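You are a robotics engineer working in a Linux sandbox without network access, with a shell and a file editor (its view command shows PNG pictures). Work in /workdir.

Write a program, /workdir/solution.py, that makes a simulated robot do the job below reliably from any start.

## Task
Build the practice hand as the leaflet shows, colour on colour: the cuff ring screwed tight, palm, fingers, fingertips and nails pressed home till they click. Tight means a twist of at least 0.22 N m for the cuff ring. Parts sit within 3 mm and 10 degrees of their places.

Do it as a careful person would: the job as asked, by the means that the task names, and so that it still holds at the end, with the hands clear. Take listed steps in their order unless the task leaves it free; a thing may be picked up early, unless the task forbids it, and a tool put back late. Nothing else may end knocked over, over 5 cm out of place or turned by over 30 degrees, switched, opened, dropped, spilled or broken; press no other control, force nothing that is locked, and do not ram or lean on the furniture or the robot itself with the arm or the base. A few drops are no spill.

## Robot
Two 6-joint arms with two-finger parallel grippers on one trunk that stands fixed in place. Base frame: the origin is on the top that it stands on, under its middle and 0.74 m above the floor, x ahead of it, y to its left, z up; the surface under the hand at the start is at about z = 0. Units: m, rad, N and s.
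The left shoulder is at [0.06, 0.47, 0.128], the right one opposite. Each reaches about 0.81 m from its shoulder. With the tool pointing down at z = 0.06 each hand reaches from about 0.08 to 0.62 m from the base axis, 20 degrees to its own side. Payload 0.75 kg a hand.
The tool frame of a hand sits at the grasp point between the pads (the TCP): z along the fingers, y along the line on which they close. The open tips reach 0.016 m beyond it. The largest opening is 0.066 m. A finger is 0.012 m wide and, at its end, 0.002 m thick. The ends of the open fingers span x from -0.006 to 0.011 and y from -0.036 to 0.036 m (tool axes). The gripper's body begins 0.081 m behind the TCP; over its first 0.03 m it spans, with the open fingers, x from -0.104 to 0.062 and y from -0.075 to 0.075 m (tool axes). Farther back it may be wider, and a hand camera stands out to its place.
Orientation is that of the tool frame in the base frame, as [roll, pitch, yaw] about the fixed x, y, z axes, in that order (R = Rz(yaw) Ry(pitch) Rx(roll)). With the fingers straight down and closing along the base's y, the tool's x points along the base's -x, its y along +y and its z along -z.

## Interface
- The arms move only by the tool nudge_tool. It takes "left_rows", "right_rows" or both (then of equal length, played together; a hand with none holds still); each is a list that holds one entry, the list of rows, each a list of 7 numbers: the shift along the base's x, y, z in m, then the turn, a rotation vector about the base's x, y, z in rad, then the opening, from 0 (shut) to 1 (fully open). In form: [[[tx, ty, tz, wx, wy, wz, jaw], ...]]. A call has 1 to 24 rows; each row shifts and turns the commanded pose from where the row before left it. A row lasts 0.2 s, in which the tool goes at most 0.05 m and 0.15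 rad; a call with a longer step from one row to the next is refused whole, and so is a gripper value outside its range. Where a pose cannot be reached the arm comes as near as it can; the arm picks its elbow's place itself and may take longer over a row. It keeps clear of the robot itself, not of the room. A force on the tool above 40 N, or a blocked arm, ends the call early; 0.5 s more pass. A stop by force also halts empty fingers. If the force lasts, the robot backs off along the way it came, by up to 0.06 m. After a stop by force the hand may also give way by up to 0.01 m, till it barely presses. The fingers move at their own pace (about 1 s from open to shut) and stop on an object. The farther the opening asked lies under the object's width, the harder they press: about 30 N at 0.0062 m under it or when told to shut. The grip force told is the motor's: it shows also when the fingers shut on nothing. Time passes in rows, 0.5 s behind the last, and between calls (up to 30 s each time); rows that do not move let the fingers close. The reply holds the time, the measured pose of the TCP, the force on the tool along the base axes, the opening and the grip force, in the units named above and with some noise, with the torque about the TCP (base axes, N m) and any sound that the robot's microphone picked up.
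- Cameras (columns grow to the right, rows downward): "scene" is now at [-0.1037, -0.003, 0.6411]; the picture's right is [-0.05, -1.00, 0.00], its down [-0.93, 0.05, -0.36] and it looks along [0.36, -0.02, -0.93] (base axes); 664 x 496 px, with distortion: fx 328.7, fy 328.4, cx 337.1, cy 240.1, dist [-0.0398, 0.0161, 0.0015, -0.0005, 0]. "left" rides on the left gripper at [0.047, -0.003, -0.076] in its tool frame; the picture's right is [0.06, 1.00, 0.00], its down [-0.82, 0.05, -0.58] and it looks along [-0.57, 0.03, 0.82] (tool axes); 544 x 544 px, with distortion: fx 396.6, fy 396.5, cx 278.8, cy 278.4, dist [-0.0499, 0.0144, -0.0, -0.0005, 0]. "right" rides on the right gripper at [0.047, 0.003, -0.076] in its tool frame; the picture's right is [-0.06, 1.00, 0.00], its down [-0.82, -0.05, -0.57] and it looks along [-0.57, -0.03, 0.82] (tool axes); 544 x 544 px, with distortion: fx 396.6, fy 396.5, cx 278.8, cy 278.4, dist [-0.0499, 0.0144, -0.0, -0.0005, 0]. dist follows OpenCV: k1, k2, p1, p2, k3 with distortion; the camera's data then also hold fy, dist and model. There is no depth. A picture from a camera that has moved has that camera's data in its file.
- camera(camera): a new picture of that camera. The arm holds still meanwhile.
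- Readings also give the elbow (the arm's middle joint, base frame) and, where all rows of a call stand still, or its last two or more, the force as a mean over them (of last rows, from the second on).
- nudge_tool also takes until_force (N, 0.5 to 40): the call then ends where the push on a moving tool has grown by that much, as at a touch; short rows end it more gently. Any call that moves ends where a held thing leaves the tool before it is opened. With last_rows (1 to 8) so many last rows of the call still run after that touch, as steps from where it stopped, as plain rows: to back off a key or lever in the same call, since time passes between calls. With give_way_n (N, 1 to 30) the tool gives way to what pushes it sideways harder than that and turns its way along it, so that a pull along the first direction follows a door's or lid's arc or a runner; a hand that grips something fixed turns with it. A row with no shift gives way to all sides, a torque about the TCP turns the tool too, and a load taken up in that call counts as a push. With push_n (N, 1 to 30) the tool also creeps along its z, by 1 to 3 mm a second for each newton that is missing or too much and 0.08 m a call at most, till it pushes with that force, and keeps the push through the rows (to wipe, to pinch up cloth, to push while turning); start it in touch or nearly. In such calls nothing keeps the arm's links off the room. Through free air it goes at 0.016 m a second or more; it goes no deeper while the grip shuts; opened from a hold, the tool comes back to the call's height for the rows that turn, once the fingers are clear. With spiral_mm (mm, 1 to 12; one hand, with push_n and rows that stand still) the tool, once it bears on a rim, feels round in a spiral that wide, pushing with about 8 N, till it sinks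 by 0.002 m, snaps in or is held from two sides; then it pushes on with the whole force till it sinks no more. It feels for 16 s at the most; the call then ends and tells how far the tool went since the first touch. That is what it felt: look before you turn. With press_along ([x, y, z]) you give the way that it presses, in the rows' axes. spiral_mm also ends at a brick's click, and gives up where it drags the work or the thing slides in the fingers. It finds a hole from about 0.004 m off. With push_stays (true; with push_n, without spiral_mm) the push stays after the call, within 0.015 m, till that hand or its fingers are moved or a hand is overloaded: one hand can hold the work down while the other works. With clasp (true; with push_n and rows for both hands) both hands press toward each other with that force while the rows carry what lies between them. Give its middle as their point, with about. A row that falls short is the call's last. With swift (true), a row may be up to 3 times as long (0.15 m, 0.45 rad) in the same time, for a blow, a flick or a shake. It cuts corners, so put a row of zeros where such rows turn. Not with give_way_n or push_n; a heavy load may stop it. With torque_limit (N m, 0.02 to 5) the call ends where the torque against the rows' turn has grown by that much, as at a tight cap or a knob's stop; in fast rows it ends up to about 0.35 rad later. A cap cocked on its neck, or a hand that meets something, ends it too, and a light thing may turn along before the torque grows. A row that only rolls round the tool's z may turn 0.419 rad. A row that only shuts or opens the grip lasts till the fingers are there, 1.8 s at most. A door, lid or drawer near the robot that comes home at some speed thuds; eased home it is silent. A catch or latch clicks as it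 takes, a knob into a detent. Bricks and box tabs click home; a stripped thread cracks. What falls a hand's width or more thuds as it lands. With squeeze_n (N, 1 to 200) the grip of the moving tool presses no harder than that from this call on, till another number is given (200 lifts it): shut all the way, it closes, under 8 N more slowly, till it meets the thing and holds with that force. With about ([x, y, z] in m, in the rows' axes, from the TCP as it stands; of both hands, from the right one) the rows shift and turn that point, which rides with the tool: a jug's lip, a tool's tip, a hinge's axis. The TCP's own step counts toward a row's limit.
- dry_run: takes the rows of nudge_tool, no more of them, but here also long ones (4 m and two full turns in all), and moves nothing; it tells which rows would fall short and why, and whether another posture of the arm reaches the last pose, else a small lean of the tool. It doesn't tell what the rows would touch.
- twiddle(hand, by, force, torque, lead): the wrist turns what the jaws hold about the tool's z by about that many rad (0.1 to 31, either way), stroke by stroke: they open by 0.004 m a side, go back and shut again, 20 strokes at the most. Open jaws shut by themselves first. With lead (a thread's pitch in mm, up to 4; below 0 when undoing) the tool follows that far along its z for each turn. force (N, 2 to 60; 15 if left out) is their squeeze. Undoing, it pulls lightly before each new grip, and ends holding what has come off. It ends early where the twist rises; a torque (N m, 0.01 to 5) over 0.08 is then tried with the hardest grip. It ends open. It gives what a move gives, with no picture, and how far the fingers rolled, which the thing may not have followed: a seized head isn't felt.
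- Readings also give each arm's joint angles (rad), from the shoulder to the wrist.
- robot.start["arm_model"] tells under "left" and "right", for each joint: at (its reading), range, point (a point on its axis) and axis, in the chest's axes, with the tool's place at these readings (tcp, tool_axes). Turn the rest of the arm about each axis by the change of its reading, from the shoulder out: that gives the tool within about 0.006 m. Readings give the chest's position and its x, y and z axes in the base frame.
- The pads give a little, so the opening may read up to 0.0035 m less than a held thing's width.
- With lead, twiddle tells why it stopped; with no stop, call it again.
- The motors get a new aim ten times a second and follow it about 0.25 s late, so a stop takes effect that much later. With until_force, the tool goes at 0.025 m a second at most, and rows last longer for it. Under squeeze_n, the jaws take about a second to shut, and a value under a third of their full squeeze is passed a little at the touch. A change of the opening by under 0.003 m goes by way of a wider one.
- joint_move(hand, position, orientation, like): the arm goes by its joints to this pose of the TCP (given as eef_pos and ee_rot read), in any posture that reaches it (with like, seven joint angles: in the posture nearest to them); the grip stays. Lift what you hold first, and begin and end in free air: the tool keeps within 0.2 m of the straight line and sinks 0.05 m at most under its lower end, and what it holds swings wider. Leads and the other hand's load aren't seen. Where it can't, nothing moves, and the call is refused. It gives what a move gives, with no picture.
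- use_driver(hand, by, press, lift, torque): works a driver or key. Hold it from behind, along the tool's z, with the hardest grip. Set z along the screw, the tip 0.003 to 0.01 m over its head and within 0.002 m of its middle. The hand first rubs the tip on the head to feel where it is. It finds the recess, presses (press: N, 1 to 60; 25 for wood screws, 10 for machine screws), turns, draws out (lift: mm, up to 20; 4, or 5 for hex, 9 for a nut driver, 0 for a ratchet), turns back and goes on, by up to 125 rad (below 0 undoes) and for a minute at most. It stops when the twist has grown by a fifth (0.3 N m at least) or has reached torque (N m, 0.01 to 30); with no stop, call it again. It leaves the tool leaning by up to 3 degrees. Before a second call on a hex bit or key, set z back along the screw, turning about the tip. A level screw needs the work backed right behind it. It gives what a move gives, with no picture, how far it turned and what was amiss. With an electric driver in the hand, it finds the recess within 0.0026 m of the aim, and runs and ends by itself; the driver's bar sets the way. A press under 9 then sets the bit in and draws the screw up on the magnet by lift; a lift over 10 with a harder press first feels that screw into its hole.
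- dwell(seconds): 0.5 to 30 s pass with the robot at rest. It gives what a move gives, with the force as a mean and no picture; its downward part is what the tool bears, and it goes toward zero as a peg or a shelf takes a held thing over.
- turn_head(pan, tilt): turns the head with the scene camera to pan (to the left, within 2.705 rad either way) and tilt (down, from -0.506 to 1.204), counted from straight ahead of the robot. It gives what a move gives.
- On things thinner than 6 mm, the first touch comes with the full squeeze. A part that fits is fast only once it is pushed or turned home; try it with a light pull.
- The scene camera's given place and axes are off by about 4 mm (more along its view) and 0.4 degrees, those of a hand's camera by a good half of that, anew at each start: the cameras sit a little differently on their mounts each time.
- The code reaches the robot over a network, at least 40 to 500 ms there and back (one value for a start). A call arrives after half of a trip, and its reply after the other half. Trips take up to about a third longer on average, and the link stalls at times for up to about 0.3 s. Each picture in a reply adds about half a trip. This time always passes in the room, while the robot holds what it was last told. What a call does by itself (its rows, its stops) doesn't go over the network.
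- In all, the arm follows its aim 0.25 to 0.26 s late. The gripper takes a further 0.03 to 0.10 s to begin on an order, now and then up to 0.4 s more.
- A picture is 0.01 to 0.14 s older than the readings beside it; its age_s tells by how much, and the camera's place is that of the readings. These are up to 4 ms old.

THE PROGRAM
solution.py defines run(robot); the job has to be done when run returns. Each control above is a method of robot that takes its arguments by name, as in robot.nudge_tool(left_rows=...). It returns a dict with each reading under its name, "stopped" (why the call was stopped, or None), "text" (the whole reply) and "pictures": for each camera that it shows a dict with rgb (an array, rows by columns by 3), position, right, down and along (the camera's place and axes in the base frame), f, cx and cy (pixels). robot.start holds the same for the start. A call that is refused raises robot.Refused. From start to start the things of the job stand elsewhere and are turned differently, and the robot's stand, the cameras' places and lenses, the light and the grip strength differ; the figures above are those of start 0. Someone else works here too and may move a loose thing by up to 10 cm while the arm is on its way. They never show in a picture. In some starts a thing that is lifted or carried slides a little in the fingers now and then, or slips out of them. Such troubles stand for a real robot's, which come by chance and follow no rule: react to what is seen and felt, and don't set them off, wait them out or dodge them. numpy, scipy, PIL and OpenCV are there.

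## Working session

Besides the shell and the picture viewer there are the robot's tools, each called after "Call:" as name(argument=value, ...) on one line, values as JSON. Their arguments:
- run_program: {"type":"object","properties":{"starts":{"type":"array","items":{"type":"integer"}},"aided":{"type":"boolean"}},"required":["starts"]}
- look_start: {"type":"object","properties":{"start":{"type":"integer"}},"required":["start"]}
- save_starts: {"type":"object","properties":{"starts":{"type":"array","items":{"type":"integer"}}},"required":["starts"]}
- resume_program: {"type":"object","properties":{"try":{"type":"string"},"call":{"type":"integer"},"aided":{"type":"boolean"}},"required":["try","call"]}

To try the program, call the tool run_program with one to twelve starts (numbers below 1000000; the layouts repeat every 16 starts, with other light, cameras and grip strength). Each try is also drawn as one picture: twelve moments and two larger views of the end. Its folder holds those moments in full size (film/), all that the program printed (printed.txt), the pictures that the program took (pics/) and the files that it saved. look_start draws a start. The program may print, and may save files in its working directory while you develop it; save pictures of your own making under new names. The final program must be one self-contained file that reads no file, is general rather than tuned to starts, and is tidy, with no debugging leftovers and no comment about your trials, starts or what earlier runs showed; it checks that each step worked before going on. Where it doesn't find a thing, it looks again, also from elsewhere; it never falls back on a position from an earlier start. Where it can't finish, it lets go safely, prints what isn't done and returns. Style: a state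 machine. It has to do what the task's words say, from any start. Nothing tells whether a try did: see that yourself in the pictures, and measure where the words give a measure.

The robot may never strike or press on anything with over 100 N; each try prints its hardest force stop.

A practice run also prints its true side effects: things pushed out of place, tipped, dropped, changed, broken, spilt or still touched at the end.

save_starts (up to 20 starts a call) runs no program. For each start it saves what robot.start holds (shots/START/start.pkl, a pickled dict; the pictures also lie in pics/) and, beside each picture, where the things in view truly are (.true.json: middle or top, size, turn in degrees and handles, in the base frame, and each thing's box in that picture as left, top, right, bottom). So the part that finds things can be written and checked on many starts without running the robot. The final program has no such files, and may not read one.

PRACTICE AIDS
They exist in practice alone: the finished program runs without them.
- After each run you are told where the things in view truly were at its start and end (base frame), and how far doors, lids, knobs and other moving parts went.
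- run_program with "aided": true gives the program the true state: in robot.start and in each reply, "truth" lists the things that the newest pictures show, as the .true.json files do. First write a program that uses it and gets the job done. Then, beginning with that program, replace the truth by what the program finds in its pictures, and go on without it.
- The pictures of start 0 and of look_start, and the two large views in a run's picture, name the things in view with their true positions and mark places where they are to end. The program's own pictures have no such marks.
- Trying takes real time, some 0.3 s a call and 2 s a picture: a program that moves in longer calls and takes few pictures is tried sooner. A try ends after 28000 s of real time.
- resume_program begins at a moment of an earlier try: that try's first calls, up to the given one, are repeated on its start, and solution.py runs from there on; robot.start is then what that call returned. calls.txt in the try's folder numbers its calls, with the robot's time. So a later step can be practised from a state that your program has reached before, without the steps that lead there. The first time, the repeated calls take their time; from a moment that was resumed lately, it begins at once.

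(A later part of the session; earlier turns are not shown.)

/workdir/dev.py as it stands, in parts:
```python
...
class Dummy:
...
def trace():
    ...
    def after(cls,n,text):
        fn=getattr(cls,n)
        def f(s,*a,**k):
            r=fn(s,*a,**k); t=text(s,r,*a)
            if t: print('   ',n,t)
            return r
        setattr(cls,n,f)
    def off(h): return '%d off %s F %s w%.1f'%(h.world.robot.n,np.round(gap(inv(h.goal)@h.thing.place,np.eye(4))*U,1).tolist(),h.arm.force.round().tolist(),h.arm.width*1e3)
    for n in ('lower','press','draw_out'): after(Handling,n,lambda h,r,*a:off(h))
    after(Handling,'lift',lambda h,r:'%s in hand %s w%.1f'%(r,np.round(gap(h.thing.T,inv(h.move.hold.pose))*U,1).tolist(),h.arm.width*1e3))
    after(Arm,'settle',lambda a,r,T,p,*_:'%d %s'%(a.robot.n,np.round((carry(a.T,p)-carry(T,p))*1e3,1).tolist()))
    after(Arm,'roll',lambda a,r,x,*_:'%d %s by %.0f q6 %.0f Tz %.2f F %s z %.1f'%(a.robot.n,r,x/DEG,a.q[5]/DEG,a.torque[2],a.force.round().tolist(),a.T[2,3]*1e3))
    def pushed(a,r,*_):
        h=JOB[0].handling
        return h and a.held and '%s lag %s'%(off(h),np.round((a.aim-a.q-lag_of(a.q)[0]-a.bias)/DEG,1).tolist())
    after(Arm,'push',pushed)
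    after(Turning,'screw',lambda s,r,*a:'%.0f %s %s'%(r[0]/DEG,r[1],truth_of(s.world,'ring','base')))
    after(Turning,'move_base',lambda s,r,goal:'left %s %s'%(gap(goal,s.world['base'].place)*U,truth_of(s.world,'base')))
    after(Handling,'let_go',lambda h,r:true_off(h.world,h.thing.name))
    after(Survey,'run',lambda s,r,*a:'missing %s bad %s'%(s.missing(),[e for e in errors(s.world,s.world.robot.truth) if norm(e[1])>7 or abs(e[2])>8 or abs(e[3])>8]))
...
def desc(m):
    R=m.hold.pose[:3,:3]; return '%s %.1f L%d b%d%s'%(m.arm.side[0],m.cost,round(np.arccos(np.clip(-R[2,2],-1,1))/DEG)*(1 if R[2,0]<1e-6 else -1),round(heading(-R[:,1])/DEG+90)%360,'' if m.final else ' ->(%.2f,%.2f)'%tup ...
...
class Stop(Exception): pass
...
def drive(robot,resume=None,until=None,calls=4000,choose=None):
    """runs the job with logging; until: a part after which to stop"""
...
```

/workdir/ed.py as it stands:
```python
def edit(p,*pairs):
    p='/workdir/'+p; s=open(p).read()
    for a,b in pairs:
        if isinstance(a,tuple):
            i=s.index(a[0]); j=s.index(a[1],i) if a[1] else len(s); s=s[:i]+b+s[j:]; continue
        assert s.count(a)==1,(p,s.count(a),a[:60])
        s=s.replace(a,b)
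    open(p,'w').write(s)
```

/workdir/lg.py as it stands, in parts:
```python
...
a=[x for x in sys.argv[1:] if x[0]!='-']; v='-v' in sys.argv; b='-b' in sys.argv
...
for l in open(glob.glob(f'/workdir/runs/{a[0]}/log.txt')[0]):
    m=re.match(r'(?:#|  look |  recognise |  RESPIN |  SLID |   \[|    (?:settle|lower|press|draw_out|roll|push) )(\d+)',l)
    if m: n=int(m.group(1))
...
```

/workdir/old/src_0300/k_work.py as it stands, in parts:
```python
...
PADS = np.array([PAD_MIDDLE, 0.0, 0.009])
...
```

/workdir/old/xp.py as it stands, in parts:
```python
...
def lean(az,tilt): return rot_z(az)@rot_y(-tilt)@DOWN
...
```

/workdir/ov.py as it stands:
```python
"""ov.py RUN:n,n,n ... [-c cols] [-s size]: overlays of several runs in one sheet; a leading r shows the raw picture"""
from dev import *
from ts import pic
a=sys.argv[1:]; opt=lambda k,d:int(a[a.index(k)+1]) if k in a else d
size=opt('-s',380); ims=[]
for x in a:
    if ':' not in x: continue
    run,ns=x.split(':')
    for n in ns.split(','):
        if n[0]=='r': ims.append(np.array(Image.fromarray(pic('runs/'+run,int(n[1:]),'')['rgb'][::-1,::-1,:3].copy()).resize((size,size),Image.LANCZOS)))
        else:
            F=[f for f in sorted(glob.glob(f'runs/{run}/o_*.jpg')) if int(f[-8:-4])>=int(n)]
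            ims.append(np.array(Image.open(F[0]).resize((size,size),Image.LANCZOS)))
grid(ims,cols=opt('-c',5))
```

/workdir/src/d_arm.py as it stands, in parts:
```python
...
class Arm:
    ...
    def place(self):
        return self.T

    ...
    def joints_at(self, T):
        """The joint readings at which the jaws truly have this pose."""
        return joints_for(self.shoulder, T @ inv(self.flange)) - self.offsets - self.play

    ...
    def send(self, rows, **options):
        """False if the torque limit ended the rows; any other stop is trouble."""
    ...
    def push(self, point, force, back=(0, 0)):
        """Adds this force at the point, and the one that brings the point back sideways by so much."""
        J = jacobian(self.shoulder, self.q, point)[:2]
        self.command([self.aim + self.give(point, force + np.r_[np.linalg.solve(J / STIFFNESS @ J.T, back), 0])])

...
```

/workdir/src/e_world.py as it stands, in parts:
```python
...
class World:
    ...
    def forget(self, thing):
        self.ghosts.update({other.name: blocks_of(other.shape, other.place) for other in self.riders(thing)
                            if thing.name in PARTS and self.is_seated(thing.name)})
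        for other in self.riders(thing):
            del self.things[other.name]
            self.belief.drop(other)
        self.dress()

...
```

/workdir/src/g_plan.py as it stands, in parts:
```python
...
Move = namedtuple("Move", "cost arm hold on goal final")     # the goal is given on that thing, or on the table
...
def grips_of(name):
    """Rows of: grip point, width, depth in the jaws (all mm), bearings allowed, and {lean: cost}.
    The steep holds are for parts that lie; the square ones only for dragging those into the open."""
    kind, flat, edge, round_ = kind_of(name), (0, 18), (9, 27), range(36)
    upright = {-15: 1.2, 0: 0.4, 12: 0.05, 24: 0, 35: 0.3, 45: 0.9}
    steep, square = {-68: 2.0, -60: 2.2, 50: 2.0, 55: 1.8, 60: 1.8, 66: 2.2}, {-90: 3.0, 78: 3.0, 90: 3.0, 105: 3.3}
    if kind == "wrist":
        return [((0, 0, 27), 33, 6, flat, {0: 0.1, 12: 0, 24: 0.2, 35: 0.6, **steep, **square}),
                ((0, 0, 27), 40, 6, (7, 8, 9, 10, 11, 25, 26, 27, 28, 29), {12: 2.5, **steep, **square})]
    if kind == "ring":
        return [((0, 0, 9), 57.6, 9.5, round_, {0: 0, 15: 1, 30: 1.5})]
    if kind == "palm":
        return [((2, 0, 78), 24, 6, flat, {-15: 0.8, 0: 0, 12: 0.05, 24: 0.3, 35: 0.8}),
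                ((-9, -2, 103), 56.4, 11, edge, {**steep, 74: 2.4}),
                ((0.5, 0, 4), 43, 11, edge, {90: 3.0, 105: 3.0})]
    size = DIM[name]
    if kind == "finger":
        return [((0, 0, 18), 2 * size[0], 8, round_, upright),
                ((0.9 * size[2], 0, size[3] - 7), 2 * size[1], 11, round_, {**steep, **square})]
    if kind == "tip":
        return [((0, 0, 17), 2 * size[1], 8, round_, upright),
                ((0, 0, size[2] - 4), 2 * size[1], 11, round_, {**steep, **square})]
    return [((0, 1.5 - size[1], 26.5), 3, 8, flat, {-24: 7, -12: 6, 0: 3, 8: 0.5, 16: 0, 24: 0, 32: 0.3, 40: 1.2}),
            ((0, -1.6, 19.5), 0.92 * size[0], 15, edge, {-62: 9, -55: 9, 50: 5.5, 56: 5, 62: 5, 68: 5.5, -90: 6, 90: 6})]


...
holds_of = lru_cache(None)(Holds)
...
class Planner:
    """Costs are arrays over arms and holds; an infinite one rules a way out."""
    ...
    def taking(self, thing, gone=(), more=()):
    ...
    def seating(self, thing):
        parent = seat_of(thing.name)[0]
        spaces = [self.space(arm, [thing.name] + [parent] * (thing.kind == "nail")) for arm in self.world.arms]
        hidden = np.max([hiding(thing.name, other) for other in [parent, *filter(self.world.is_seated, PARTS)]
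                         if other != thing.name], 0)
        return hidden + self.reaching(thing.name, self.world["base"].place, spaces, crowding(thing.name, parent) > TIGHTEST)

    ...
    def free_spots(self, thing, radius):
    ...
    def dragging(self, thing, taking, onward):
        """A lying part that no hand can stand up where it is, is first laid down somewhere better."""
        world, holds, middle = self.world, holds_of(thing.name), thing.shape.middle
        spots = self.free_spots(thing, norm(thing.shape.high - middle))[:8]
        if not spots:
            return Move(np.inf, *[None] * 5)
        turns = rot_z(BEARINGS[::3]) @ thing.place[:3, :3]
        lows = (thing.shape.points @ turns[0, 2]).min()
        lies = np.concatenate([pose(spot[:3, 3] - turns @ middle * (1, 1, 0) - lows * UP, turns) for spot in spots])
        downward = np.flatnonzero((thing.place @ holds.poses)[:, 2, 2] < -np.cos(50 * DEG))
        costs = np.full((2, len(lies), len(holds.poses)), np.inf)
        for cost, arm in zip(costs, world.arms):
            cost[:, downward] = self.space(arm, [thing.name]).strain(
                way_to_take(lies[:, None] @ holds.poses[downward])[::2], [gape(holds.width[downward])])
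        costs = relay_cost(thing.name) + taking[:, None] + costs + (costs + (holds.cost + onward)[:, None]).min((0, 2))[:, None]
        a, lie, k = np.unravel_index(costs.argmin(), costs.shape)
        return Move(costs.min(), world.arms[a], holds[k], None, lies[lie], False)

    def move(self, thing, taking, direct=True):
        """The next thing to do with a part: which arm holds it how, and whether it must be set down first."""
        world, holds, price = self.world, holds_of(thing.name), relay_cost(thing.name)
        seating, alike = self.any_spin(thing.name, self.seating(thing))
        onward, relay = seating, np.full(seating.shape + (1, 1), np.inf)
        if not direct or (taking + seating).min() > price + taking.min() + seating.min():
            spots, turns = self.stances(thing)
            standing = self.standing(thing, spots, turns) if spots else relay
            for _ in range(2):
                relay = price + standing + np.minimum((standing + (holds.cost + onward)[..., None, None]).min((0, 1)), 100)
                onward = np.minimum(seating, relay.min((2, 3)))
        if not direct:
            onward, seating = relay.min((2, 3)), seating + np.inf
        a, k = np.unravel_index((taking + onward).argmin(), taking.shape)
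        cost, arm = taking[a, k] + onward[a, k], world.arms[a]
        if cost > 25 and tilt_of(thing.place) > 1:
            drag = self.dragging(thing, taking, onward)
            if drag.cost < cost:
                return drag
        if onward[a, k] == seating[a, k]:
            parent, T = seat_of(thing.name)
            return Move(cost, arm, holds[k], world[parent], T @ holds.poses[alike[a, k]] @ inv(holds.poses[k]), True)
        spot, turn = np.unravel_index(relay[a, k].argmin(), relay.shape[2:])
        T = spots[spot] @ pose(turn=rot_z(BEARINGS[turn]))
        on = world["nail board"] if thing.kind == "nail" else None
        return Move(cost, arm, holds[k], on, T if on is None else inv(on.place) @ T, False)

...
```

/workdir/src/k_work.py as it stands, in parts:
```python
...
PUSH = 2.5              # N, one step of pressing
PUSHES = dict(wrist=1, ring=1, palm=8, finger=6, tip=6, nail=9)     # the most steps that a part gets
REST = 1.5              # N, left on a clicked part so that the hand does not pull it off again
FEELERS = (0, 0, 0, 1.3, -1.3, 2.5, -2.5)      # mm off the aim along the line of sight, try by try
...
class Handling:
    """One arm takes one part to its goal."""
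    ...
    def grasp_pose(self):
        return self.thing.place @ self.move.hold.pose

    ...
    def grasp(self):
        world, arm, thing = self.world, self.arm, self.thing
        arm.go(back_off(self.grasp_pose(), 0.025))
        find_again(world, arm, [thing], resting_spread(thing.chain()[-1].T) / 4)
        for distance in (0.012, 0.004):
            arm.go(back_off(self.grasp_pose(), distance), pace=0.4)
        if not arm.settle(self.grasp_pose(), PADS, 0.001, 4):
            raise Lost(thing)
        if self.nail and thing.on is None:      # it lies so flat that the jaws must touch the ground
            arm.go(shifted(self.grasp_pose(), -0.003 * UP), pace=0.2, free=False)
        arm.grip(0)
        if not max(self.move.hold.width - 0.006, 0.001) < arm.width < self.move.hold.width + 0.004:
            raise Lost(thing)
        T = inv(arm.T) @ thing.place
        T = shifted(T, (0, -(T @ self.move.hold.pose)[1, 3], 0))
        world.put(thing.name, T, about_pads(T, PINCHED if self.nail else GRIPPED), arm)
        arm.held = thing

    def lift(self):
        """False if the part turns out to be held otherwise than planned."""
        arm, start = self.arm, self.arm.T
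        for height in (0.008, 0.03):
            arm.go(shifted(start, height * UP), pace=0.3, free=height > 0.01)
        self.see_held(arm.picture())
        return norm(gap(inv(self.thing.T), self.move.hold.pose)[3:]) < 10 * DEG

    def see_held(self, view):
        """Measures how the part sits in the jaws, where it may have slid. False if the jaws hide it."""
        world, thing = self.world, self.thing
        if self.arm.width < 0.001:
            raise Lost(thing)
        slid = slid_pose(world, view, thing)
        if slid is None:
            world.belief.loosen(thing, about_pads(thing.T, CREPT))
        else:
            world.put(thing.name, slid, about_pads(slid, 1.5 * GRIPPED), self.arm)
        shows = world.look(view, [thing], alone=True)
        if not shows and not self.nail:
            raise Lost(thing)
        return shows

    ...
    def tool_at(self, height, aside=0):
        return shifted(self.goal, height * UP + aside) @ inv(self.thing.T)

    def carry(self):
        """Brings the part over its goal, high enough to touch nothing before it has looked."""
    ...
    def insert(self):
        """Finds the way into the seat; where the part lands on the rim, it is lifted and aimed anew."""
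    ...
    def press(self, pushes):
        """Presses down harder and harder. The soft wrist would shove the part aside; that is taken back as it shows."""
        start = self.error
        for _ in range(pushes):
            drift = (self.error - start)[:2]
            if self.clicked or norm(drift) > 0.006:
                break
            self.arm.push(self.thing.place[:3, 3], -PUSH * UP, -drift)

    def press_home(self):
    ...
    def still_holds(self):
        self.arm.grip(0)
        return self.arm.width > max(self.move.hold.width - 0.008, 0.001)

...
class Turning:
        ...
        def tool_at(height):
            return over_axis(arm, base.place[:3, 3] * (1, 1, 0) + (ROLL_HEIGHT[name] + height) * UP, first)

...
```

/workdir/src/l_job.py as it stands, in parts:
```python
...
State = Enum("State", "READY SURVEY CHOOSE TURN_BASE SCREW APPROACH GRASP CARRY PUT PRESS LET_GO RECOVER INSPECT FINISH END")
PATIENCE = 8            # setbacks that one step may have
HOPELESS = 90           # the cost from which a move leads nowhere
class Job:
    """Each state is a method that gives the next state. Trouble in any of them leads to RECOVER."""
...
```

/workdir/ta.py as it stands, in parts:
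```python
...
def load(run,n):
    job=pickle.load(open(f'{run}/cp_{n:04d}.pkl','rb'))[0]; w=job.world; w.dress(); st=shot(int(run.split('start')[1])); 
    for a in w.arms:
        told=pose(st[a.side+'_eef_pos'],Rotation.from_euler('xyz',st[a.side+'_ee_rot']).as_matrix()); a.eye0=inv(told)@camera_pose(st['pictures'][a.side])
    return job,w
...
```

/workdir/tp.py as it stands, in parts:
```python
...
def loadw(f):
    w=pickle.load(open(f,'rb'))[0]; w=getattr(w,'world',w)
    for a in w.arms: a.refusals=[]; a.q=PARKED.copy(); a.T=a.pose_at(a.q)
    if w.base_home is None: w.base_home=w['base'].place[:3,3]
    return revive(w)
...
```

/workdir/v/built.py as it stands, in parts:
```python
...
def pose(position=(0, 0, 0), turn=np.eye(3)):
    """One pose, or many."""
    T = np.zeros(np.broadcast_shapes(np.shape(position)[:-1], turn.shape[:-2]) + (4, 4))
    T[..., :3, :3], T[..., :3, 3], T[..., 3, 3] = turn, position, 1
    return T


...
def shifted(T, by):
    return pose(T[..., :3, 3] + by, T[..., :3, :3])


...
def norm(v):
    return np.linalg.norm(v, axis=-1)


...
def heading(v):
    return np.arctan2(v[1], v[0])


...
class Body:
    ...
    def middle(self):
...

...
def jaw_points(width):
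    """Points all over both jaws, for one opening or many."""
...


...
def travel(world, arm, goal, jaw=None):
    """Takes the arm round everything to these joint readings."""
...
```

```bash
cd /workdir; python3 lg.py 034_start4 637 645 -v | grep settle; python3 lg.py 034_start4 759 1100 -v | grep -v "settle\|run missing \[\]" | cut -c1-150
```

```text
    settle 640 [-0.1,0.7,1.2]
#759 RECOVER the green nail
#763 SURVEY the green nail
  recognise 780 [ 0.27 -0.12  0.02] 0.016 ('green nail',1.1,89) 0.3s
  look 780 r ok |green nail m0.82 n81 d[0,0,0,0.2,-0.1,-0.3]
#782 CHOOSE the green nail
#782 APPROACH the yellow nail r 0.4 L24 b0
  look 785 r ok |yellow nail m0.74 n106 d[0.4,-0.5,0,-0.1,0,0.3]
  look 785 r ok |yellow nail m0.73 n106 d[0,0,0,0,0,0]
#785 GRASP the yellow nail
  look 787 r ok |yellow nail m0.58 n143 d[-0.1,-0.3,0,0,0,0.1]
  look 794 r ok |yellow nail m0.71 n127 d[-1.2,-0.5,-0.4,-0.9,1.9,-0.2]
    lift True in hand [0.8,-1.4,-0.2,2,-0.8,-1.2] w2.3
#794 CARRY the yellow nail r 0.4 L24 b0
DROP at [ 0.25 -0.23  0.22]
   [796 nudge_tool] heard: thud
the yellow nail: the yellow nail is not where it was
#799 RECOVER the yellow nail
#803 SURVEY the yellow nail
  recognise 827 [ 0.25 -0.25  0.02] 0.018 ('yellow nail',0.95,92) 0.3s
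  look 827 r ok |yellow nail m0.69 n84 d[0,0,0.3,0.4,-1.6,-0.3]
#829 CHOOSE the yellow nail
#829 APPROACH the red nail r 0.3 L24 b0
  look 832 r ok |red nail m0.61 n142 d[-1,-0.4,0,0,0,-0.2]
  look 832 r ok |red nail m0.61 n141 d[0,0,0.1,0,0,0]
#832 GRASP the red nail
  look 834 r ok |red nail m0.66 n154 d[0.1,-0.9,0.2,0,0,0]
  look 841 r ok |red nail m0.65 n124 d[-1.6,0,-0.4,-0.3,2.3,1.4]
    lift True in hand [0.2,-1.8,0.2,1.8,-0.1,-2.4] w2.9
#841 CARRY the red nail r 0.3 L24 b0
DROP at [ 0.22 -0.2   0.16]
   [843 nudge_tool] heard: thud
the red nail: the red nail is not where it was
#846 RECOVER the red nail
#851 SURVEY the red nail
  recognise 880 [ 0.34 -0.21  0.02] 0.018 ('red nail',1,91) 0.3s
  look 880 r ok |red nail m0.72 n88 d[-0.1,0,0.2,0.9,-0.1,-0.2]
#882 CHOOSE the red nail
#882 APPROACH the red nail r 43.3 L90 b270 ->(0.12,0.14)
  look 885 r ok |red nail m0.75 n103 d[0.7,2.2,0.3,0.4,-0.5,-0.7]
  look 885 r ok |red nail m0.75 n102 d[0,0,0,0.1,-0.1,-0.1]
#885 GRASP the red nail
  look 887 r ok |red nail m0.75 n123 d[0.5,0,0.4,0.1,-0.1,0]
the red nail: the red nail is not where it was
#892 RECOVER the red nail
#895 SURVEY the red nail
  look 899 r ok |purple finger m0.70 n93 d[-0.7,-0.9,-0.9,0,0.1,0.3]
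  look 901 r FAIL |red nail m0.16 n95 d[0,0,0,0,0,0]
  look 904 r FAIL |red nail m0.19 n104 d[0,0,0,0,0,0]
  look 906 r ok |red nail m0.61 n117 d[-9.1,-12.4,-0.7,0.3,0.5,24]
#906 CHOOSE the red nail
#906 APPROACH the yellow nail r 48.9 L-90 b90 ->(0.10,-0.17)
  look 909 r ok |yellow nail m0.77 n93 d[-1.3,-1.5,-1,-1.2,0.3,0.2]
  look 909 r ok |yellow nail m0.75 n91 d[0,0,-0.1,-0.6,0.1,0]
#909 GRASP the yellow nail
  look 911 r ok |yellow nail m0.76 n106 d[-0.1,-0.5,-0.1,-0.8,0.2,-0.2]
  look 920 r ok |yellow nail m0.63 n67 d[0.1,-0.4,-0.2,0.3,0.8,-1.3]
    lift True in hand [1.4,-0.1,-1.8,-0.4,-0.1,1.1] w12.5
#920 CARRY the yellow nail r 48.9 L-90 b90 ->(0.10,-0.17)
  look 922 r ok |yellow nail m0.61 n70 d[0,-0.1,0.1,-0.4,-0.3,0.3]
#922 PUT the yellow nail
    lower 927 off [0.4,-2.1,0.8,-0.1,0,0.2] F [0,-4,15] w12.5
#927 LET_GO the yellow nail
  look 932 r ok |yellow nail m0.58 n100 d[-0.4,0.9,-1.3,0.2,0,0]
    let_go TRUE yellow nail [-42,-156,-218,126] tilt 90
#932 CHOOSE the yellow nail
#932 APPROACH the yellow nail r 25.1 L68 b270 ->(-0.10,-0.03)
  look 936 r ok |yellow nail m0.76 n91 d[-1.8,-0.4,0,-0.3,0.3,-0.3]
  look 936 r ok |yellow nail m0.76 n89 d[0,0,0,-0.1,0.1,0]
#936 GRASP the yellow nail
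  look 938 r ok |yellow nail m0.71 n113 d[0,-0.1,-0.1,-0.2,0,0]
the yellow nail: the yellow nail is not where it was
#943 RECOVER the yellow nail
#946 SURVEY the yellow nail
  look 951 r FAIL |yellow nail m0.17 n101 d[0,0,0,0,0,0]
  look 953 r ok |yellow nail m0.23 n94 d[0,-3.2,-0.6,-0.5,0.2,1.7]
#953 CHOOSE the yellow nail
#953 APPROACH the yellow nail r 27.5 L68 b270 ->(-0.10,-0.03)
  look 956 r ok |yellow nail m0.71 n88 d[2.8,-5.2,0.3,2.8,0.5,14.9]
  look 956 r ok |yellow nail m0.73 n88 d[0.1,-0.1,0.1,0.1,0,0.4]
#956 CHOOSE the yellow nail
#956 APPROACH the yellow nail r 26.5 L68 b270 ->(-0.10,-0.03)
  look 959 r ok |yellow nail m0.74 n92 d[-0.5,-0.6,0.4,0.2,-0.4,0.9]
  look 959 r ok |yellow nail m0.78 n92 d[0,0,0.2,0,0,0]
#959 GRASP the yellow nail
  look 961 r ok |yellow nail m0.76 n111 d[0.1,-0.2,0.2,-0.4,0.6,0.1]
the yellow nail: the yellow nail is not where it was
#966 RECOVER the yellow nail
#969 SURVEY the yellow nail
  look 973 r ok |yellow nail m0.41 n95 d[1.7,-3.3,0.8,-4.7,-1.4,5.5]
#973 CHOOSE the yellow nail
#973 APPROACH the yellow nail r 37.6 L-90 b90 ->(0.12,-0.17)
  look 978 r ok |yellow nail m0.66 n93 d[1.3,-1.2,-1.2,1.1,-0.7,3.7]
  look 978 r ok |yellow nail m0.69 n92 d[-0.1,-0.1,-0.5,-0.3,-0.4,0.2]
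#978 GRASP the yellow nail
  look 980 r ok |yellow nail m0.65 n104 d[-0.2,-0.6,-0.8,-0.4,-0.5,0.3]
the yellow nail: the yellow nail is not where it was
#986 RECOVER the yellow nail
#989 SURVEY the yellow nail
  look 994 l ok |purple finger m0.72 n100 d[-1,0.4,-0.8,0.1,0.1,-0.2]
  look 998 r FAIL |yellow nail m0.15 n102 d[0,0,0,0,0,0]
  look 1000 r ok |yellow nail m0.22 n99 d[3.5,-5.4,-0.2,-0.6,0,2.5]
#1000 CHOOSE the yellow nail
#1000 APPROACH the yellow nail r 39.3 L90 b270 ->(0.10,-0.17)
  look 1003 r ok |yellow nail m0.56 n94 d[3.7,-2.6,0.1,2.2,2,13.5]
  look 1003 r ok |yellow nail m0.60 n93 d[0.1,0,-0.1,0.5,0.5,0.4]
#1003 CHOOSE the yellow nail
#1003 APPROACH the yellow nail r 44.6 L90 b270 ->(0.12,-0.17)
  look 1006 r ok |yellow nail m0.73 n97 d[0.4,-0.4,0.1,1.3,0.7,1]
  look 1006 r ok |yellow nail m0.69 n95 d[0,0,0,0.2,0.3,0]
#1006 GRASP the yellow nail
  look 1008 r ok |yellow nail m0.66 n121 d[0,0.1,0.1,0.3,0.5,0]
  look 1016 r ok |yellow nail m0.51 n113 d[-0.3,0,-0.4,1.2,0.3,-0.9]
    lift True in hand [1.1,0.3,-2.3,-0.9,-0.8,0.8] w12.5
#1016 CARRY the yellow nail r 44.6 L90 b270 ->(0.12,-0.17)
  look 1018 r ok |yellow nail m0.52 n120 d[-0.1,0,-0.1,-0.4,0.7,-0.1]
#1018 PUT the yellow nail
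    lower 1022 off [0.3,-0.7,0.3,-0.1,0.1,-0.1] F [-2,-7,16] w12.5
#1022 LET_GO the yellow nail
  look 1027 r ok |yellow nail m0.67 n108 d[-0.1,0.3,0.1,-0.4,0.8,-0.2]
    let_go TRUE yellow nail [-39,-157,-218,-102] tilt 90
#1027 CHOOSE the yellow nail
#1027 APPROACH the yellow nail l 25 L68 b270
  look 1033 l ok |yellow nail m0.79 n98 d[-2.1,0,0.4,-0.4,-0.1,0.3]
  look 1033 l ok |yellow nail m0.78 n100 d[0,0,0.2,-0.4,-0.2,0]
#1033 GRASP the yellow nail
  look 1035 l ok |yellow nail m0.75 n122 d[-0.7,-0.1,0.1,-0.4,-0.3,0.1]
   [1036 nudge_tool] left hand out of reach,approached as far as the arm can: row 1 (row 1: the arm would meet the robot's body; short by 0.005 m and 
the yellow nail: the left arm would meet the robot
#1037 RECOVER the yellow nail
#1040 FINISH the yellow nail
Not done: red nail,yellow nail,green nail,a part has not clicked
```

```bash
cd /workdir; ls runs/034_start4/pics | head -5; sed -n 634,650p runs/034_start4/calls.txt | tr '\n' ';'; python3 ov.py 034_start4:635,637,r644,654,887,r899,911,920,938,980 -s 330
```

```text
1002_scene.json
1002_scene.png
1005_right.json
1005_right.png
1007_right.json
634 995.0 s nudge_tool;635 995.2 s camera;636 996.6 s nudge_tool;637 996.8 s camera;638 997.9 s nudge_tool;639 998.8 s nudge_tool;640 999.7 s nudge_tool;641 1001.0 s nudge_tool;642 1002.1 s nudge_tool;643 1003.2 s nudge_tool;644 1003.4 s camera;645 1004.6 s nudge_tool;646 1005.7 s nudge_tool;647 1006.6 s nudge_tool;648 1007.9 s nudge_tool;649 1009.2 s nudge_tool;650 1013.2 s nudge_tool;Traceback (most recent call last):
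  File "/workdir/ov.py", line 10, in <module>
    if n[0]=='r': ims.append(np.array(Image.fromarray(pic('runs/'+run,int(n[1:]),'')['rgb'][::-1,::-1,:3].copy()).resize((size,size),Image.LANCZOS)))
                                                      ~~~^^^^^^^^^^^^^^^^^^^^^^^^^^^
  File "/workdir/ts.py", line 5, in pic
    f=sorted(glob.glob(f'{run}/pics/*.png'),key=lambda f:int(os.path.basename(f).split('_')[0]))[2+k]; d=json.load(open(f[:-3]+'json')); d['rgb']=np.array(Image.open(f)); return d
      ~~~~~~~~~~~~~~~~~~~~~~~~~~~~~~~~~~~~~~~~~~~~~~~~~~~~~~~~~~~~~~~~~~~~~~~~~~~~~~~~~~~~~~~~~~^^^^^
IndexError: list index out of range
```

View /workdir/v/m.png

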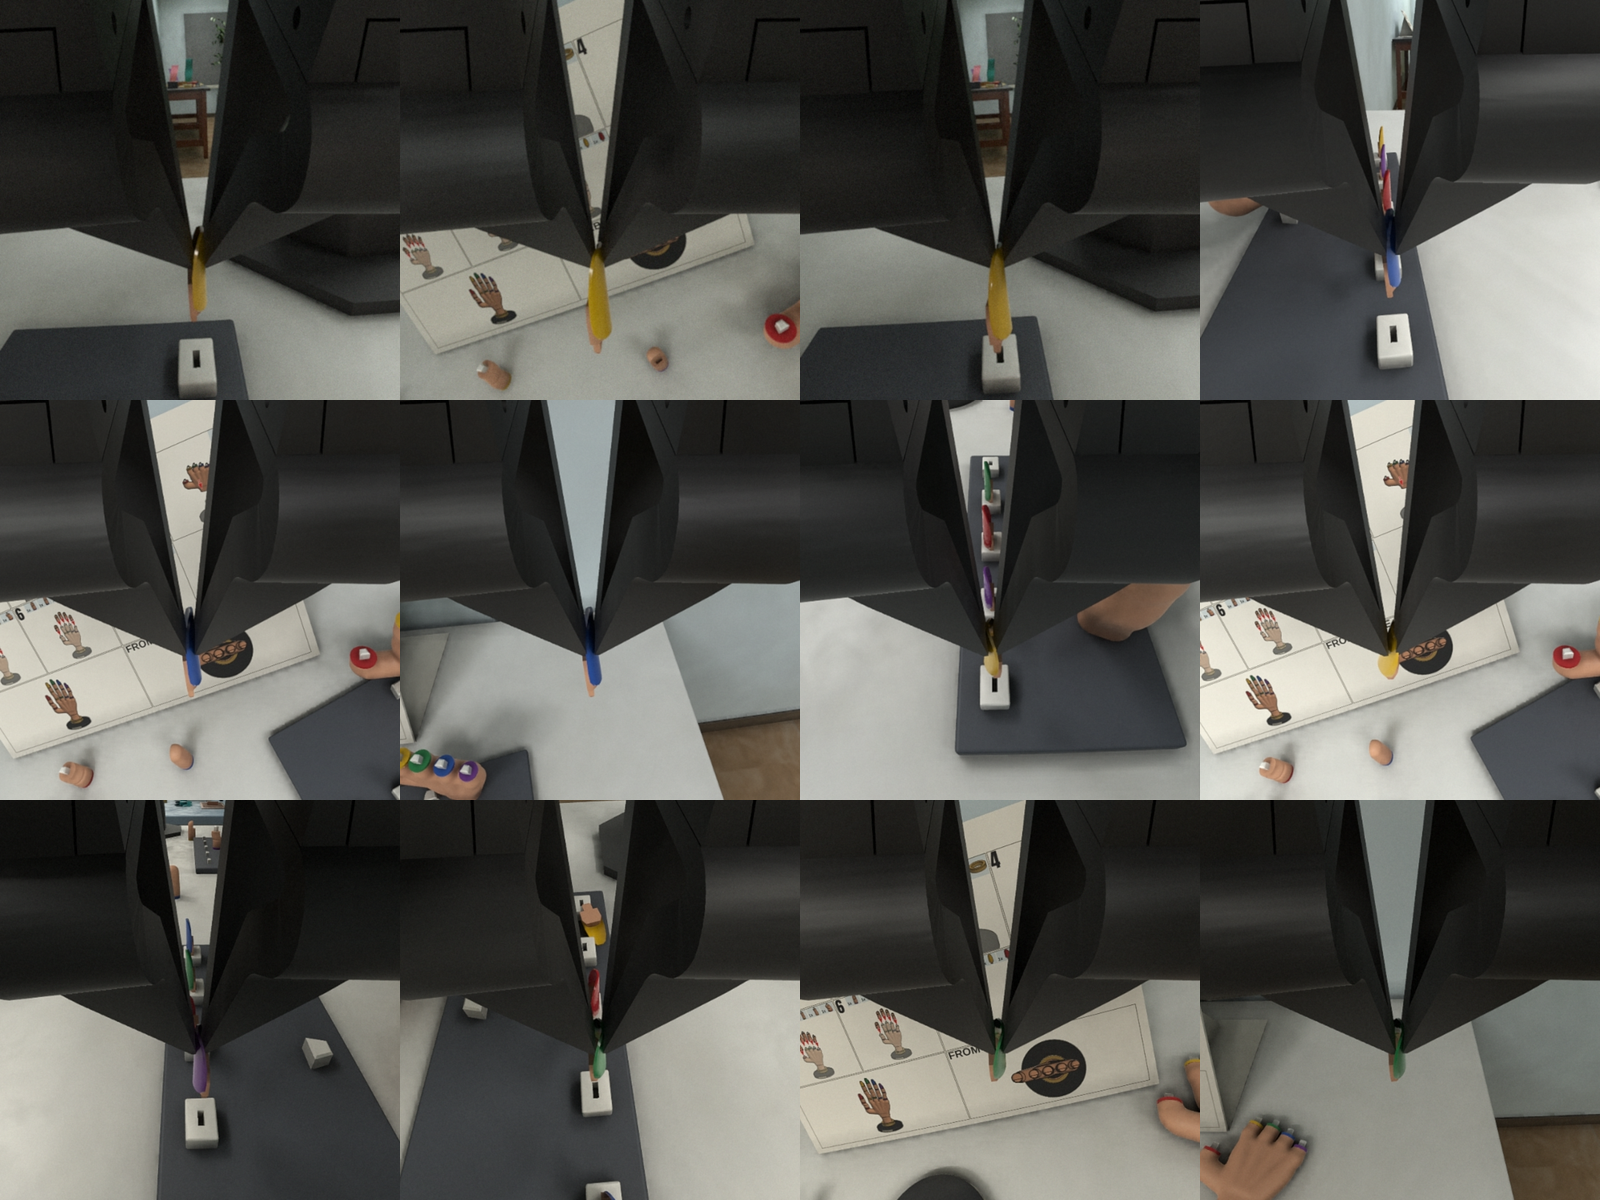

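```bash
cd /workdir; cat ts.py | head -8; ls runs/034_start4/pics/*.png | sort -t/ -k4 -n | head -8; ls runs/033_start5/pics/*.png | head -8; grep camera runs/033_start5/calls.txt | head -3
```

```text
from dev import *
def pic(run,n,side):
    """picture taken by call n"""
    k=sum(l.split()[-1]=='camera' for l in open(run+'/calls.txt').read().split('\n')[:n])
    f=sorted(glob.glob(f'{run}/pics/*.png'),key=lambda f:int(os.path.basename(f).split('_')[0]))[2+k]; d=json.load(open(f[:-3]+'json')); d['rgb']=np.array(Image.open(f)); return d
if __name__=='__main__':
  out=[]
  for run in sorted(glob.glob('runs/02[68]_*'))[int(sys.argv[1])::2]:
runs/034_start4/pics/680_left.png
runs/034_start4/pics/686_right.png
runs/034_start4/pics/688_right.png
runs/034_start4/pics/695_right.png
runs/034_start4/pics/702_scene.png
runs/034_start4/pics/705_right.png
runs/034_start4/pics/708_scene.png
runs/034_start4/pics/711_right.png
runs/033_start5/pics/000_left.png
runs/033_start5/pics/000_right.png
runs/033_start5/pics/000_scene.png
runs/033_start5/pics/001_left.png
runs/033_start5/pics/003_right.png
runs/033_start5/pics/007_scene.png
runs/033_start5/pics/010_left.png
runs/033_start5/pics/014_right.png
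1 0.1 s camera
3 1.1 s camera
7 4.8 s camera
```

```bash
cd /workdir; cat > e1.py <<'EOF'
from ed import edit
edit('ts.py',(("    k=sum(","if __name__"),'''    k=sum(l.split()[-1]=='camera' for l in open(run+'/calls.txt').read().split('\\n')[n:] if l)
    f=sorted(glob.glob(f'{run}/pics/*.png'),key=lambda f:int(os.path.basename(f).split('_')[0]))[-1-k]; d=json.load(open(f[:-3]+'json')); d['rgb']=np.array(Image.open(f)); return d
'''))
EOF
python3 e1.py; python3 ov.py 034_start4:635,637,r644,654,887,r901,911,920,938,980 -s 330
```

```text
(no output)
```

View /workdir/v/m.png

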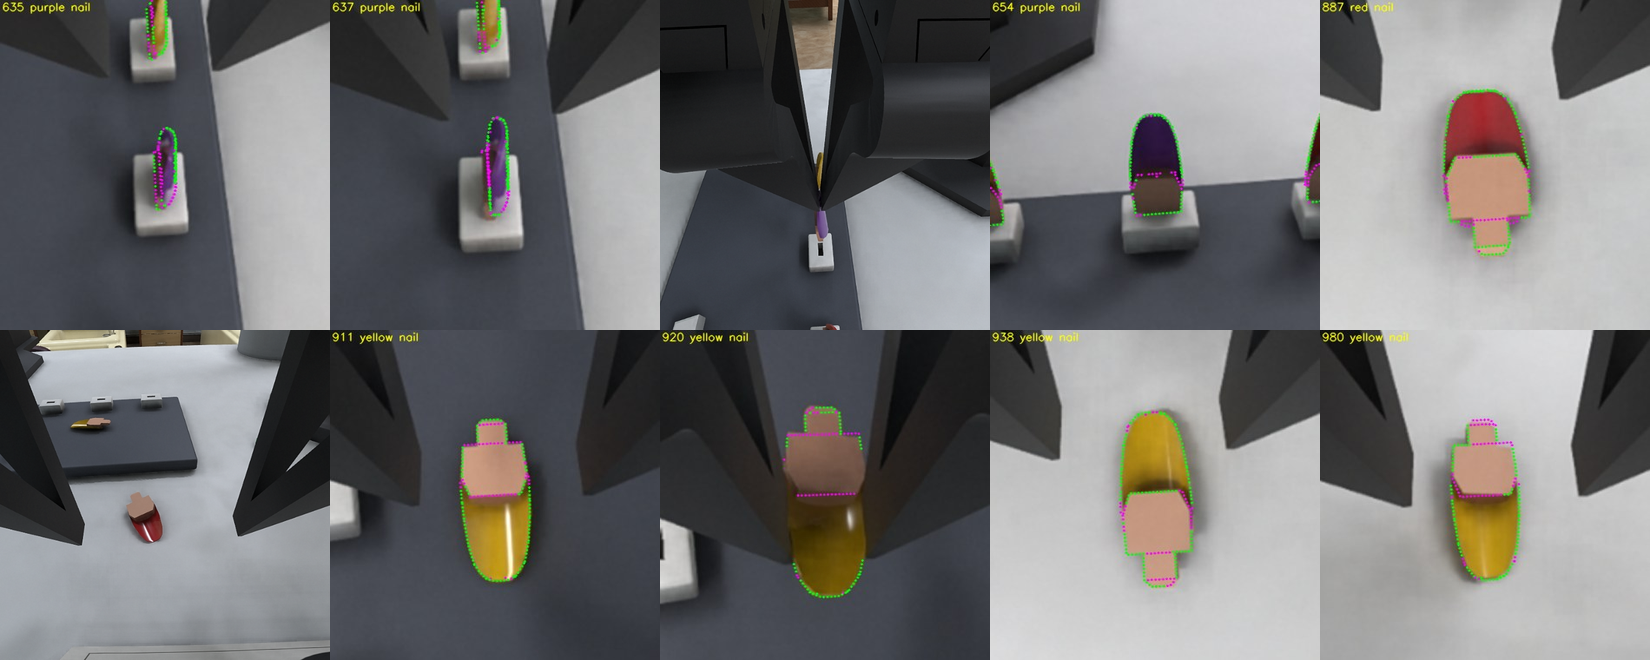

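```bash
cd /workdir; cat > t.py <<'EOF'
from tp import *
w=loadw('runs/034_start4/cp_0882.pkl'); P=Planner(w)
print(w['base'].place[:2,3],heading(w['base'].place[:3,0])/DEG)
for n in ('green nail','yellow nail','red nail'):
    t=w[n]; h=holds_of(n); tk=P.taking(t); se=P.seating(t); e=h.width>.005
    print(n,t.place[:3,3],'up',t.place[2,:3],'head',heading(t.place[:3,2])/DEG)
    for k in np.flatnonzero(e):
        T=t.place@h.poses[k]
        if T[2,2]<-.6: print('  L%d b%d'%(h.lean[k],h.bearing[k]*10),'take',tk[:,k],'seat',se[:,k],'low jaw %.1f'%(carry(T,jaw_points(.014))[:,2].min()*1e3),'gripper %.1f'%((carry(T,GRIPPER[:,:3])[:,2]-GRIPPER[:,3]).min()*1e3))
    print('  other side',[(int(h.lean[k]),se[:,k].round(1).tolist()) for k in np.flatnonzero(e) if (t.place@h.poses[k])[2,2]>=-.6])
EOF
python3 t.py
```

```text
[ 0.22 -0.03] -12.68650391749346
green nail [ 0.29 -0.12  0.  ] up [-0.04 -1.    0.01] head 176.4282764534943
  L-62 b270 take [inf inf] seat [ inf 3.28] low jaw -0.4 gripper 54.7
  L-55 b270 take [inf inf] seat [ inf 2.75] low jaw -0.9 gripper 43.4
  L50 b90 take [inf inf] seat [ inf 5.08] low jaw -1.2 gripper 17.4
  L56 b90 take [inf inf] seat [ inf 5.17] low jaw -0.9 gripper 32.3
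  L62 b90 take [inf inf] seat [ inf 5.65] low jaw -0.4 gripper 46.7
  L68 b90 take [inf inf] seat [ inf 12.2] low jaw 0.0 gripper 60.4
  L-90 b270 take [inf inf] seat [inf inf] low jaw 1.8 gripper 89.1
  L90 b90 take [inf inf] seat [inf inf] low jaw 1.8 gripper 88.2
  other side [(-62, [2.6, inf]), (-55, [2.5, inf]), (50, [4.9, inf]), (56, [5.0, inf]), (62, [5.1, inf]), (68, [5.1, inf]), (-90, [inf, inf]), (90, [inf, inf])]
yellow nail [ 0.25 -0.25  0.01] up [ 0.08  1.   -0.05] head -97.71756657194766
  L-62 b90 take [inf inf] seat [7.95  inf] low jaw 8.5 gripper 58.9
  L-55 b90 take [inf inf] seat [8.15  inf] low jaw 8.1 gripper 47.2
  L50 b270 take [inf inf] seat [10.22   inf] low jaw 7.7 gripper 18.2
  L56 b270 take [inf inf] seat [10.71   inf] low jaw 8.1 gripper 33.2
  L62 b270 take [inf inf] seat [10.81   inf] low jaw 8.5 gripper 47.9
  L68 b270 take [inf inf] seat [10.68   inf] low jaw 8.9 gripper 62.0
  L-90 b90 take [  inf 13.78] seat [inf inf] low jaw 10.7 gripper 95.4
  L90 b270 take [ inf 13.8] seat [inf inf] low jaw 10.7 gripper 100.2
  other side [(-62, [inf, 6.1]), (-55, [inf, 2.4]), (50, [inf, 4.5]), (56, [inf, 4.5]), (62, [inf, 6.8]), (68, [inf, inf]), (-90, [inf, inf]), (90, [inf, inf])]
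red nail [ 0.34 -0.21  0.01] up [ 0.17  0.99 -0.01] head -6.385558780203504
  L-62 b90 take [inf inf] seat [4.2 inf] low jaw 0.3 gripper 53.8
  L-55 b90 take [inf inf] seat [4.68  inf] low jaw -0.2 gripper 42.5
  L50 b270 take [inf inf] seat [15.63   inf] low jaw -0.5 gripper 14.3
  L56 b270 take [inf inf] seat [12.58   inf] low jaw -0.2 gripper 29.1
  L62 b270 take [inf inf] seat [7.46  inf] low jaw 0.2 gripper 43.4
  L68 b270 take [inf inf] seat [6.54  inf] low jaw 0.7 gripper 57.2
  L-90 b90 take [ inf 9.32] seat [inf inf] low jaw 2.5 gripper 88.6
  L90 b270 take [ inf 9.32] seat [inf inf] low jaw 2.5 gripper 89.7
  other side [(-62, [inf, inf]), (-55, [inf, 12.5]), (50, [inf, 4.5]), (56, [inf, 15.6]), (62, [inf, inf]), (68, [inf, inf]), (-90, [inf, inf]), (90, [inf, inf])]
```

```bash
cd /workdir; cat > e1.py <<'EOF'
from ed import edit
edit('src/g_plan.py',
("((0, -1.6, 19.5), 0.92 * size[0], 15, edge, {-62: 9, -55: 9, 50: 5.5, 56: 5, 62: 5, 68: 5.5, -90: 6, 90: 6})]",
 "((0, -1.6, 19.5), 0.92 * size[0], 17, edge, {-62: 7, -55: 7, 50: 4.5, 56: 4, 62: 4, 68: 4.5, -90: 4.5, 90: 4})]"),
("spots = self.free_spots(thing, norm(thing.shape.high - middle))[:8]","spots = self.free_spots(thing, norm(thing.shape.high - middle))[:20 if thing.kind == \"nail\" else 8]"),
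("if cost > 25 and tilt_of","if cost > 20 and tilt_of"))
edit('src/k_work.py',
('''        if self.nail and thing.on is None:      # it lies so flat that the jaws must touch the ground
            arm.go(shifted(self.grasp_pose(), -0.003 * UP), pace=0.2, free=False)
''','''        if self.nail and thing.on is None:
            self.touch_ground()
'''),
('''    def lift(self):''','''    def touch_ground(self):
        """A nail lies so flat that the jaws' ends must rest on what it lies on."""
        arm, T = self.arm, self.grasp_pose()
        for _ in range(3):
            height = arm.T[2, 3]
            arm.go(shifted(T, (height - T[2, 3] - 0.004) * UP), pace=0.1, free=False)
            if height - arm.T[2, 3] < 0.002:
                break

    def lift(self):'''),
("max(self.move.hold.width - 0.006, 0.001) < arm.width","max(self.move.hold.width - 0.006, EMPTY) < arm.width"),
("if self.arm.width < 0.001:","if self.arm.width < EMPTY:"),
("max(self.move.hold.width - 0.008, 0.001)","max(self.move.hold.width - 0.008, EMPTY)"),
("REST = 1.5 ","EMPTY = 0.0005          # the most that jaws shut on nothing read\nREST = 1.5 "),
('''        start = self.error
        for _ in range(pushes):
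            drift = (self.error - start)[:2]
            if self.clicked or norm(drift) > 0.006:
                break
            self.arm.push(self.thing.place[:3, 3], -PUSH * UP, -drift)
''','''        arm, after_click = self.arm, 0
        point = PADS if self.nail else self.thing.T[:3, 3]
        start = carry(arm.T, point)
        for _ in range(pushes):
            drift, after_click = (carry(arm.T, point) - start)[:2], after_click + (self.heard > 0)
            if self.clicked or after_click > 3 or norm(drift) > 0.006:
                break
            arm.push(carry(arm.T, point), -PUSH * UP, -drift)
'''))
edit('src/l_job.py',("PATIENCE = 8 ","PATIENCE = 14"))
edit('dev.py',("    after(Arm,'push',pushed)","""    after(Arm,'push',pushed)
    after(Arm,'grip',lambda a,r,x:x==0 and '%d w%.1f f%.0f'%(a.robot.n,a.width*1e3,a.reply[a.side+'_gripper_force']))
    after(Handling,'touch_ground',lambda h,r:'%s low %.1f'%(np.round(gap(h.thing.place,h.arm.T@inv(h.move.hold.pose))*U,1).tolist(),carry(h.arm.T,jaw_points(.02))[:,2].min()*1e3))"""))
edit('lg.py',("|roll|push)","|roll|push|grip)"),("|    push|","|    push|    grip|"))
EOF
python3 e1.py; cat > ex_edge.py <<'EOF'
import dev
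from dev import *
rng=np.random.default_rng(2)
S=dict(k=0,name=None,soft=False)
def choose(job):
    world,planner=job.world,job.planner; job.handling=None; planner.failures=[]; S['k']+=1
    lying=[t for t in world.things.values() if t.kind=='nail' and t.on is None]
    for t in lying:
        h=holds_of(t.name); taking=planner.taking(t)
        if taking.min()>30: continue
        job.task='the %s %d'%(t.name,S['k'])
        m=planner.dragging(t,taking-h.cost+3*rng.random(taking.shape)+2*(abs(h.lean)>80),np.tile(np.where(abs(h.lean)<80,0,50.),(2,1)))
        if not np.isfinite(m.cost): continue
        S['soft']=rng.random()<.35; dz=rng.choice([0,-.007]); S['drop']=rng.random()<.3
        m=m._replace(hold=m.hold._replace(pose=shifted(m.hold.pose,dz*UP)))
        print('TRY',t.name,'down' if t.place[2,1]>0 else 'up',desc(m).split()[2],'dz',dz,'soft',S['soft'],'z %.0f'%(t.middle[2]*1e3))
        job.handling=Handling(world,t,m); return State.APPROACH
    left=[t for t in world.things.values() if t.kind=='nail' and t.on is not None]
    if not left: raise Stop()
    t=min(left,key=lambda t:planner.taking(t).min()+2*rng.random()); h=holds_of(t.name); c=planner.taking(t); a,k=np.unravel_index(c.argmin(),c.shape)
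    spot=min(planner.free_spots(t,.03)[:4],key=lambda T:norm(T[:3,3]-t.middle)); S['drop']=True; S['soft']=False; job.task='the %s %d'%(t.name,S['k'])
    job.handling=Handling(world,t,Move(c.min(),world.arms[a],h[k],None,pose(spot[:3,3],t.place[:3,:3]),False)); return State.APPROACH
def go(robot):
    grip0=Arm.grip; carry0=Job.carry
    def grip(a,width):
        if width==0 and S['soft'] and a.held is None:
            a.jaw=0; a.send([np.zeros(7)]*2,squeeze_n=7); print('    soft w%.1f'%(a.width*1e3)); a.send([np.zeros(7)]*2,squeeze_n=200); return
        grip0(a,width)
    def carry_(job):
        h=job.handling; a=h.arm
        if S['drop']:
            S['drop']=False; travel(job.world,a,a.joints_at(h.tool_at(0.06))); print('DROP'); a.grip(0.03); a.held=None; job.world.forget(h.thing); return State.RECOVER
        return carry0(job)
    Arm.grip=grip; Job.carry=carry_
    dev.drive(robot,calls=440,choose=choose)
EOF
cat > solution.py <<'EOF'
import sys; sys.path.insert(0,'/workdir')
import ex_edge
def run(robot): ex_edge.go(robot)
EOF
python3 t.py | grep -v other | cut -c1-70 | head -30
```

```text
[ 0.22 -0.03] -12.68650391749346
green nail [ 0.29 -0.12  0.  ] up [-0.04 -1.    0.01] head 176.4282764
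  L-62 b270 take [inf inf] seat [ inf 2.72] low jaw 1.4 gripper 56.5
  L-55 b270 take [inf inf] seat [ inf 2.25] low jaw 0.8 gripper 45.1
  L50 b90 take [inf inf] seat [ inf 4.72] low jaw 0.3 gripper 18.9
  L56 b90 take [inf inf] seat [ inf 4.75] low jaw 0.8 gripper 33.9
  L62 b90 take [inf inf] seat [ inf 5.16] low jaw 1.3 gripper 48.5
  L68 b90 take [inf inf] seat [  inf 11.32] low jaw 1.9 gripper 62.3
  L-90 b270 take [inf inf] seat [inf inf] low jaw 3.8 gripper 91.1
  L90 b90 take [inf inf] seat [inf inf] low jaw 3.8 gripper 90.2
yellow nail [ 0.25 -0.25  0.01] up [ 0.08  1.   -0.05] head -97.717566
  L-62 b90 take [  inf 16.62] seat [ 6. inf] low jaw 10.2 gripper 60.6
  L-55 b90 take [  inf 18.69] seat [6.89  inf] low jaw 9.6 gripper 48.
  L50 b270 take [  inf 17.78] seat [7.24  inf] low jaw 9.2 gripper 19.
  L56 b270 take [ inf 15.6] seat [9.64  inf] low jaw 9.7 gripper 34.8
  L62 b270 take [  inf 13.79] seat [9.65  inf] low jaw 10.2 gripper 49
  L68 b270 take [  inf 12.39] seat [8.87  inf] low jaw 10.7 gripper 63
  L-90 b90 take [ inf 7.33] seat [inf inf] low jaw 12.7 gripper 97.4
  L90 b270 take [ inf 6.84] seat [inf inf] low jaw 12.7 gripper 102.2
red nail [ 0.34 -0.21  0.01] up [ 0.17  0.99 -0.01] head -6.3855587802
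  L-62 b90 take [inf inf] seat [3.63  inf] low jaw 2.0 gripper 55.5
  L-55 b90 take [inf inf] seat [4.23  inf] low jaw 1.4 gripper 44.1
  L50 b270 take [inf inf] seat [15.46   inf] low jaw 0.9 gripper 15.8
  L56 b270 take [inf inf] seat [10.46   inf] low jaw 1.4 gripper 30.7
  L62 b270 take [inf inf] seat [6.64  inf] low jaw 2.0 gripper 45.2
  L68 b270 take [inf inf] seat [5.93  inf] low jaw 2.5 gripper 59.0
  L-90 b90 take [ inf 6.35] seat [inf inf] low jaw 4.4 gripper 90.6
  L90 b270 take [ inf 5.85] seat [inf inf] low jaw 4.4 gripper 91.6
```

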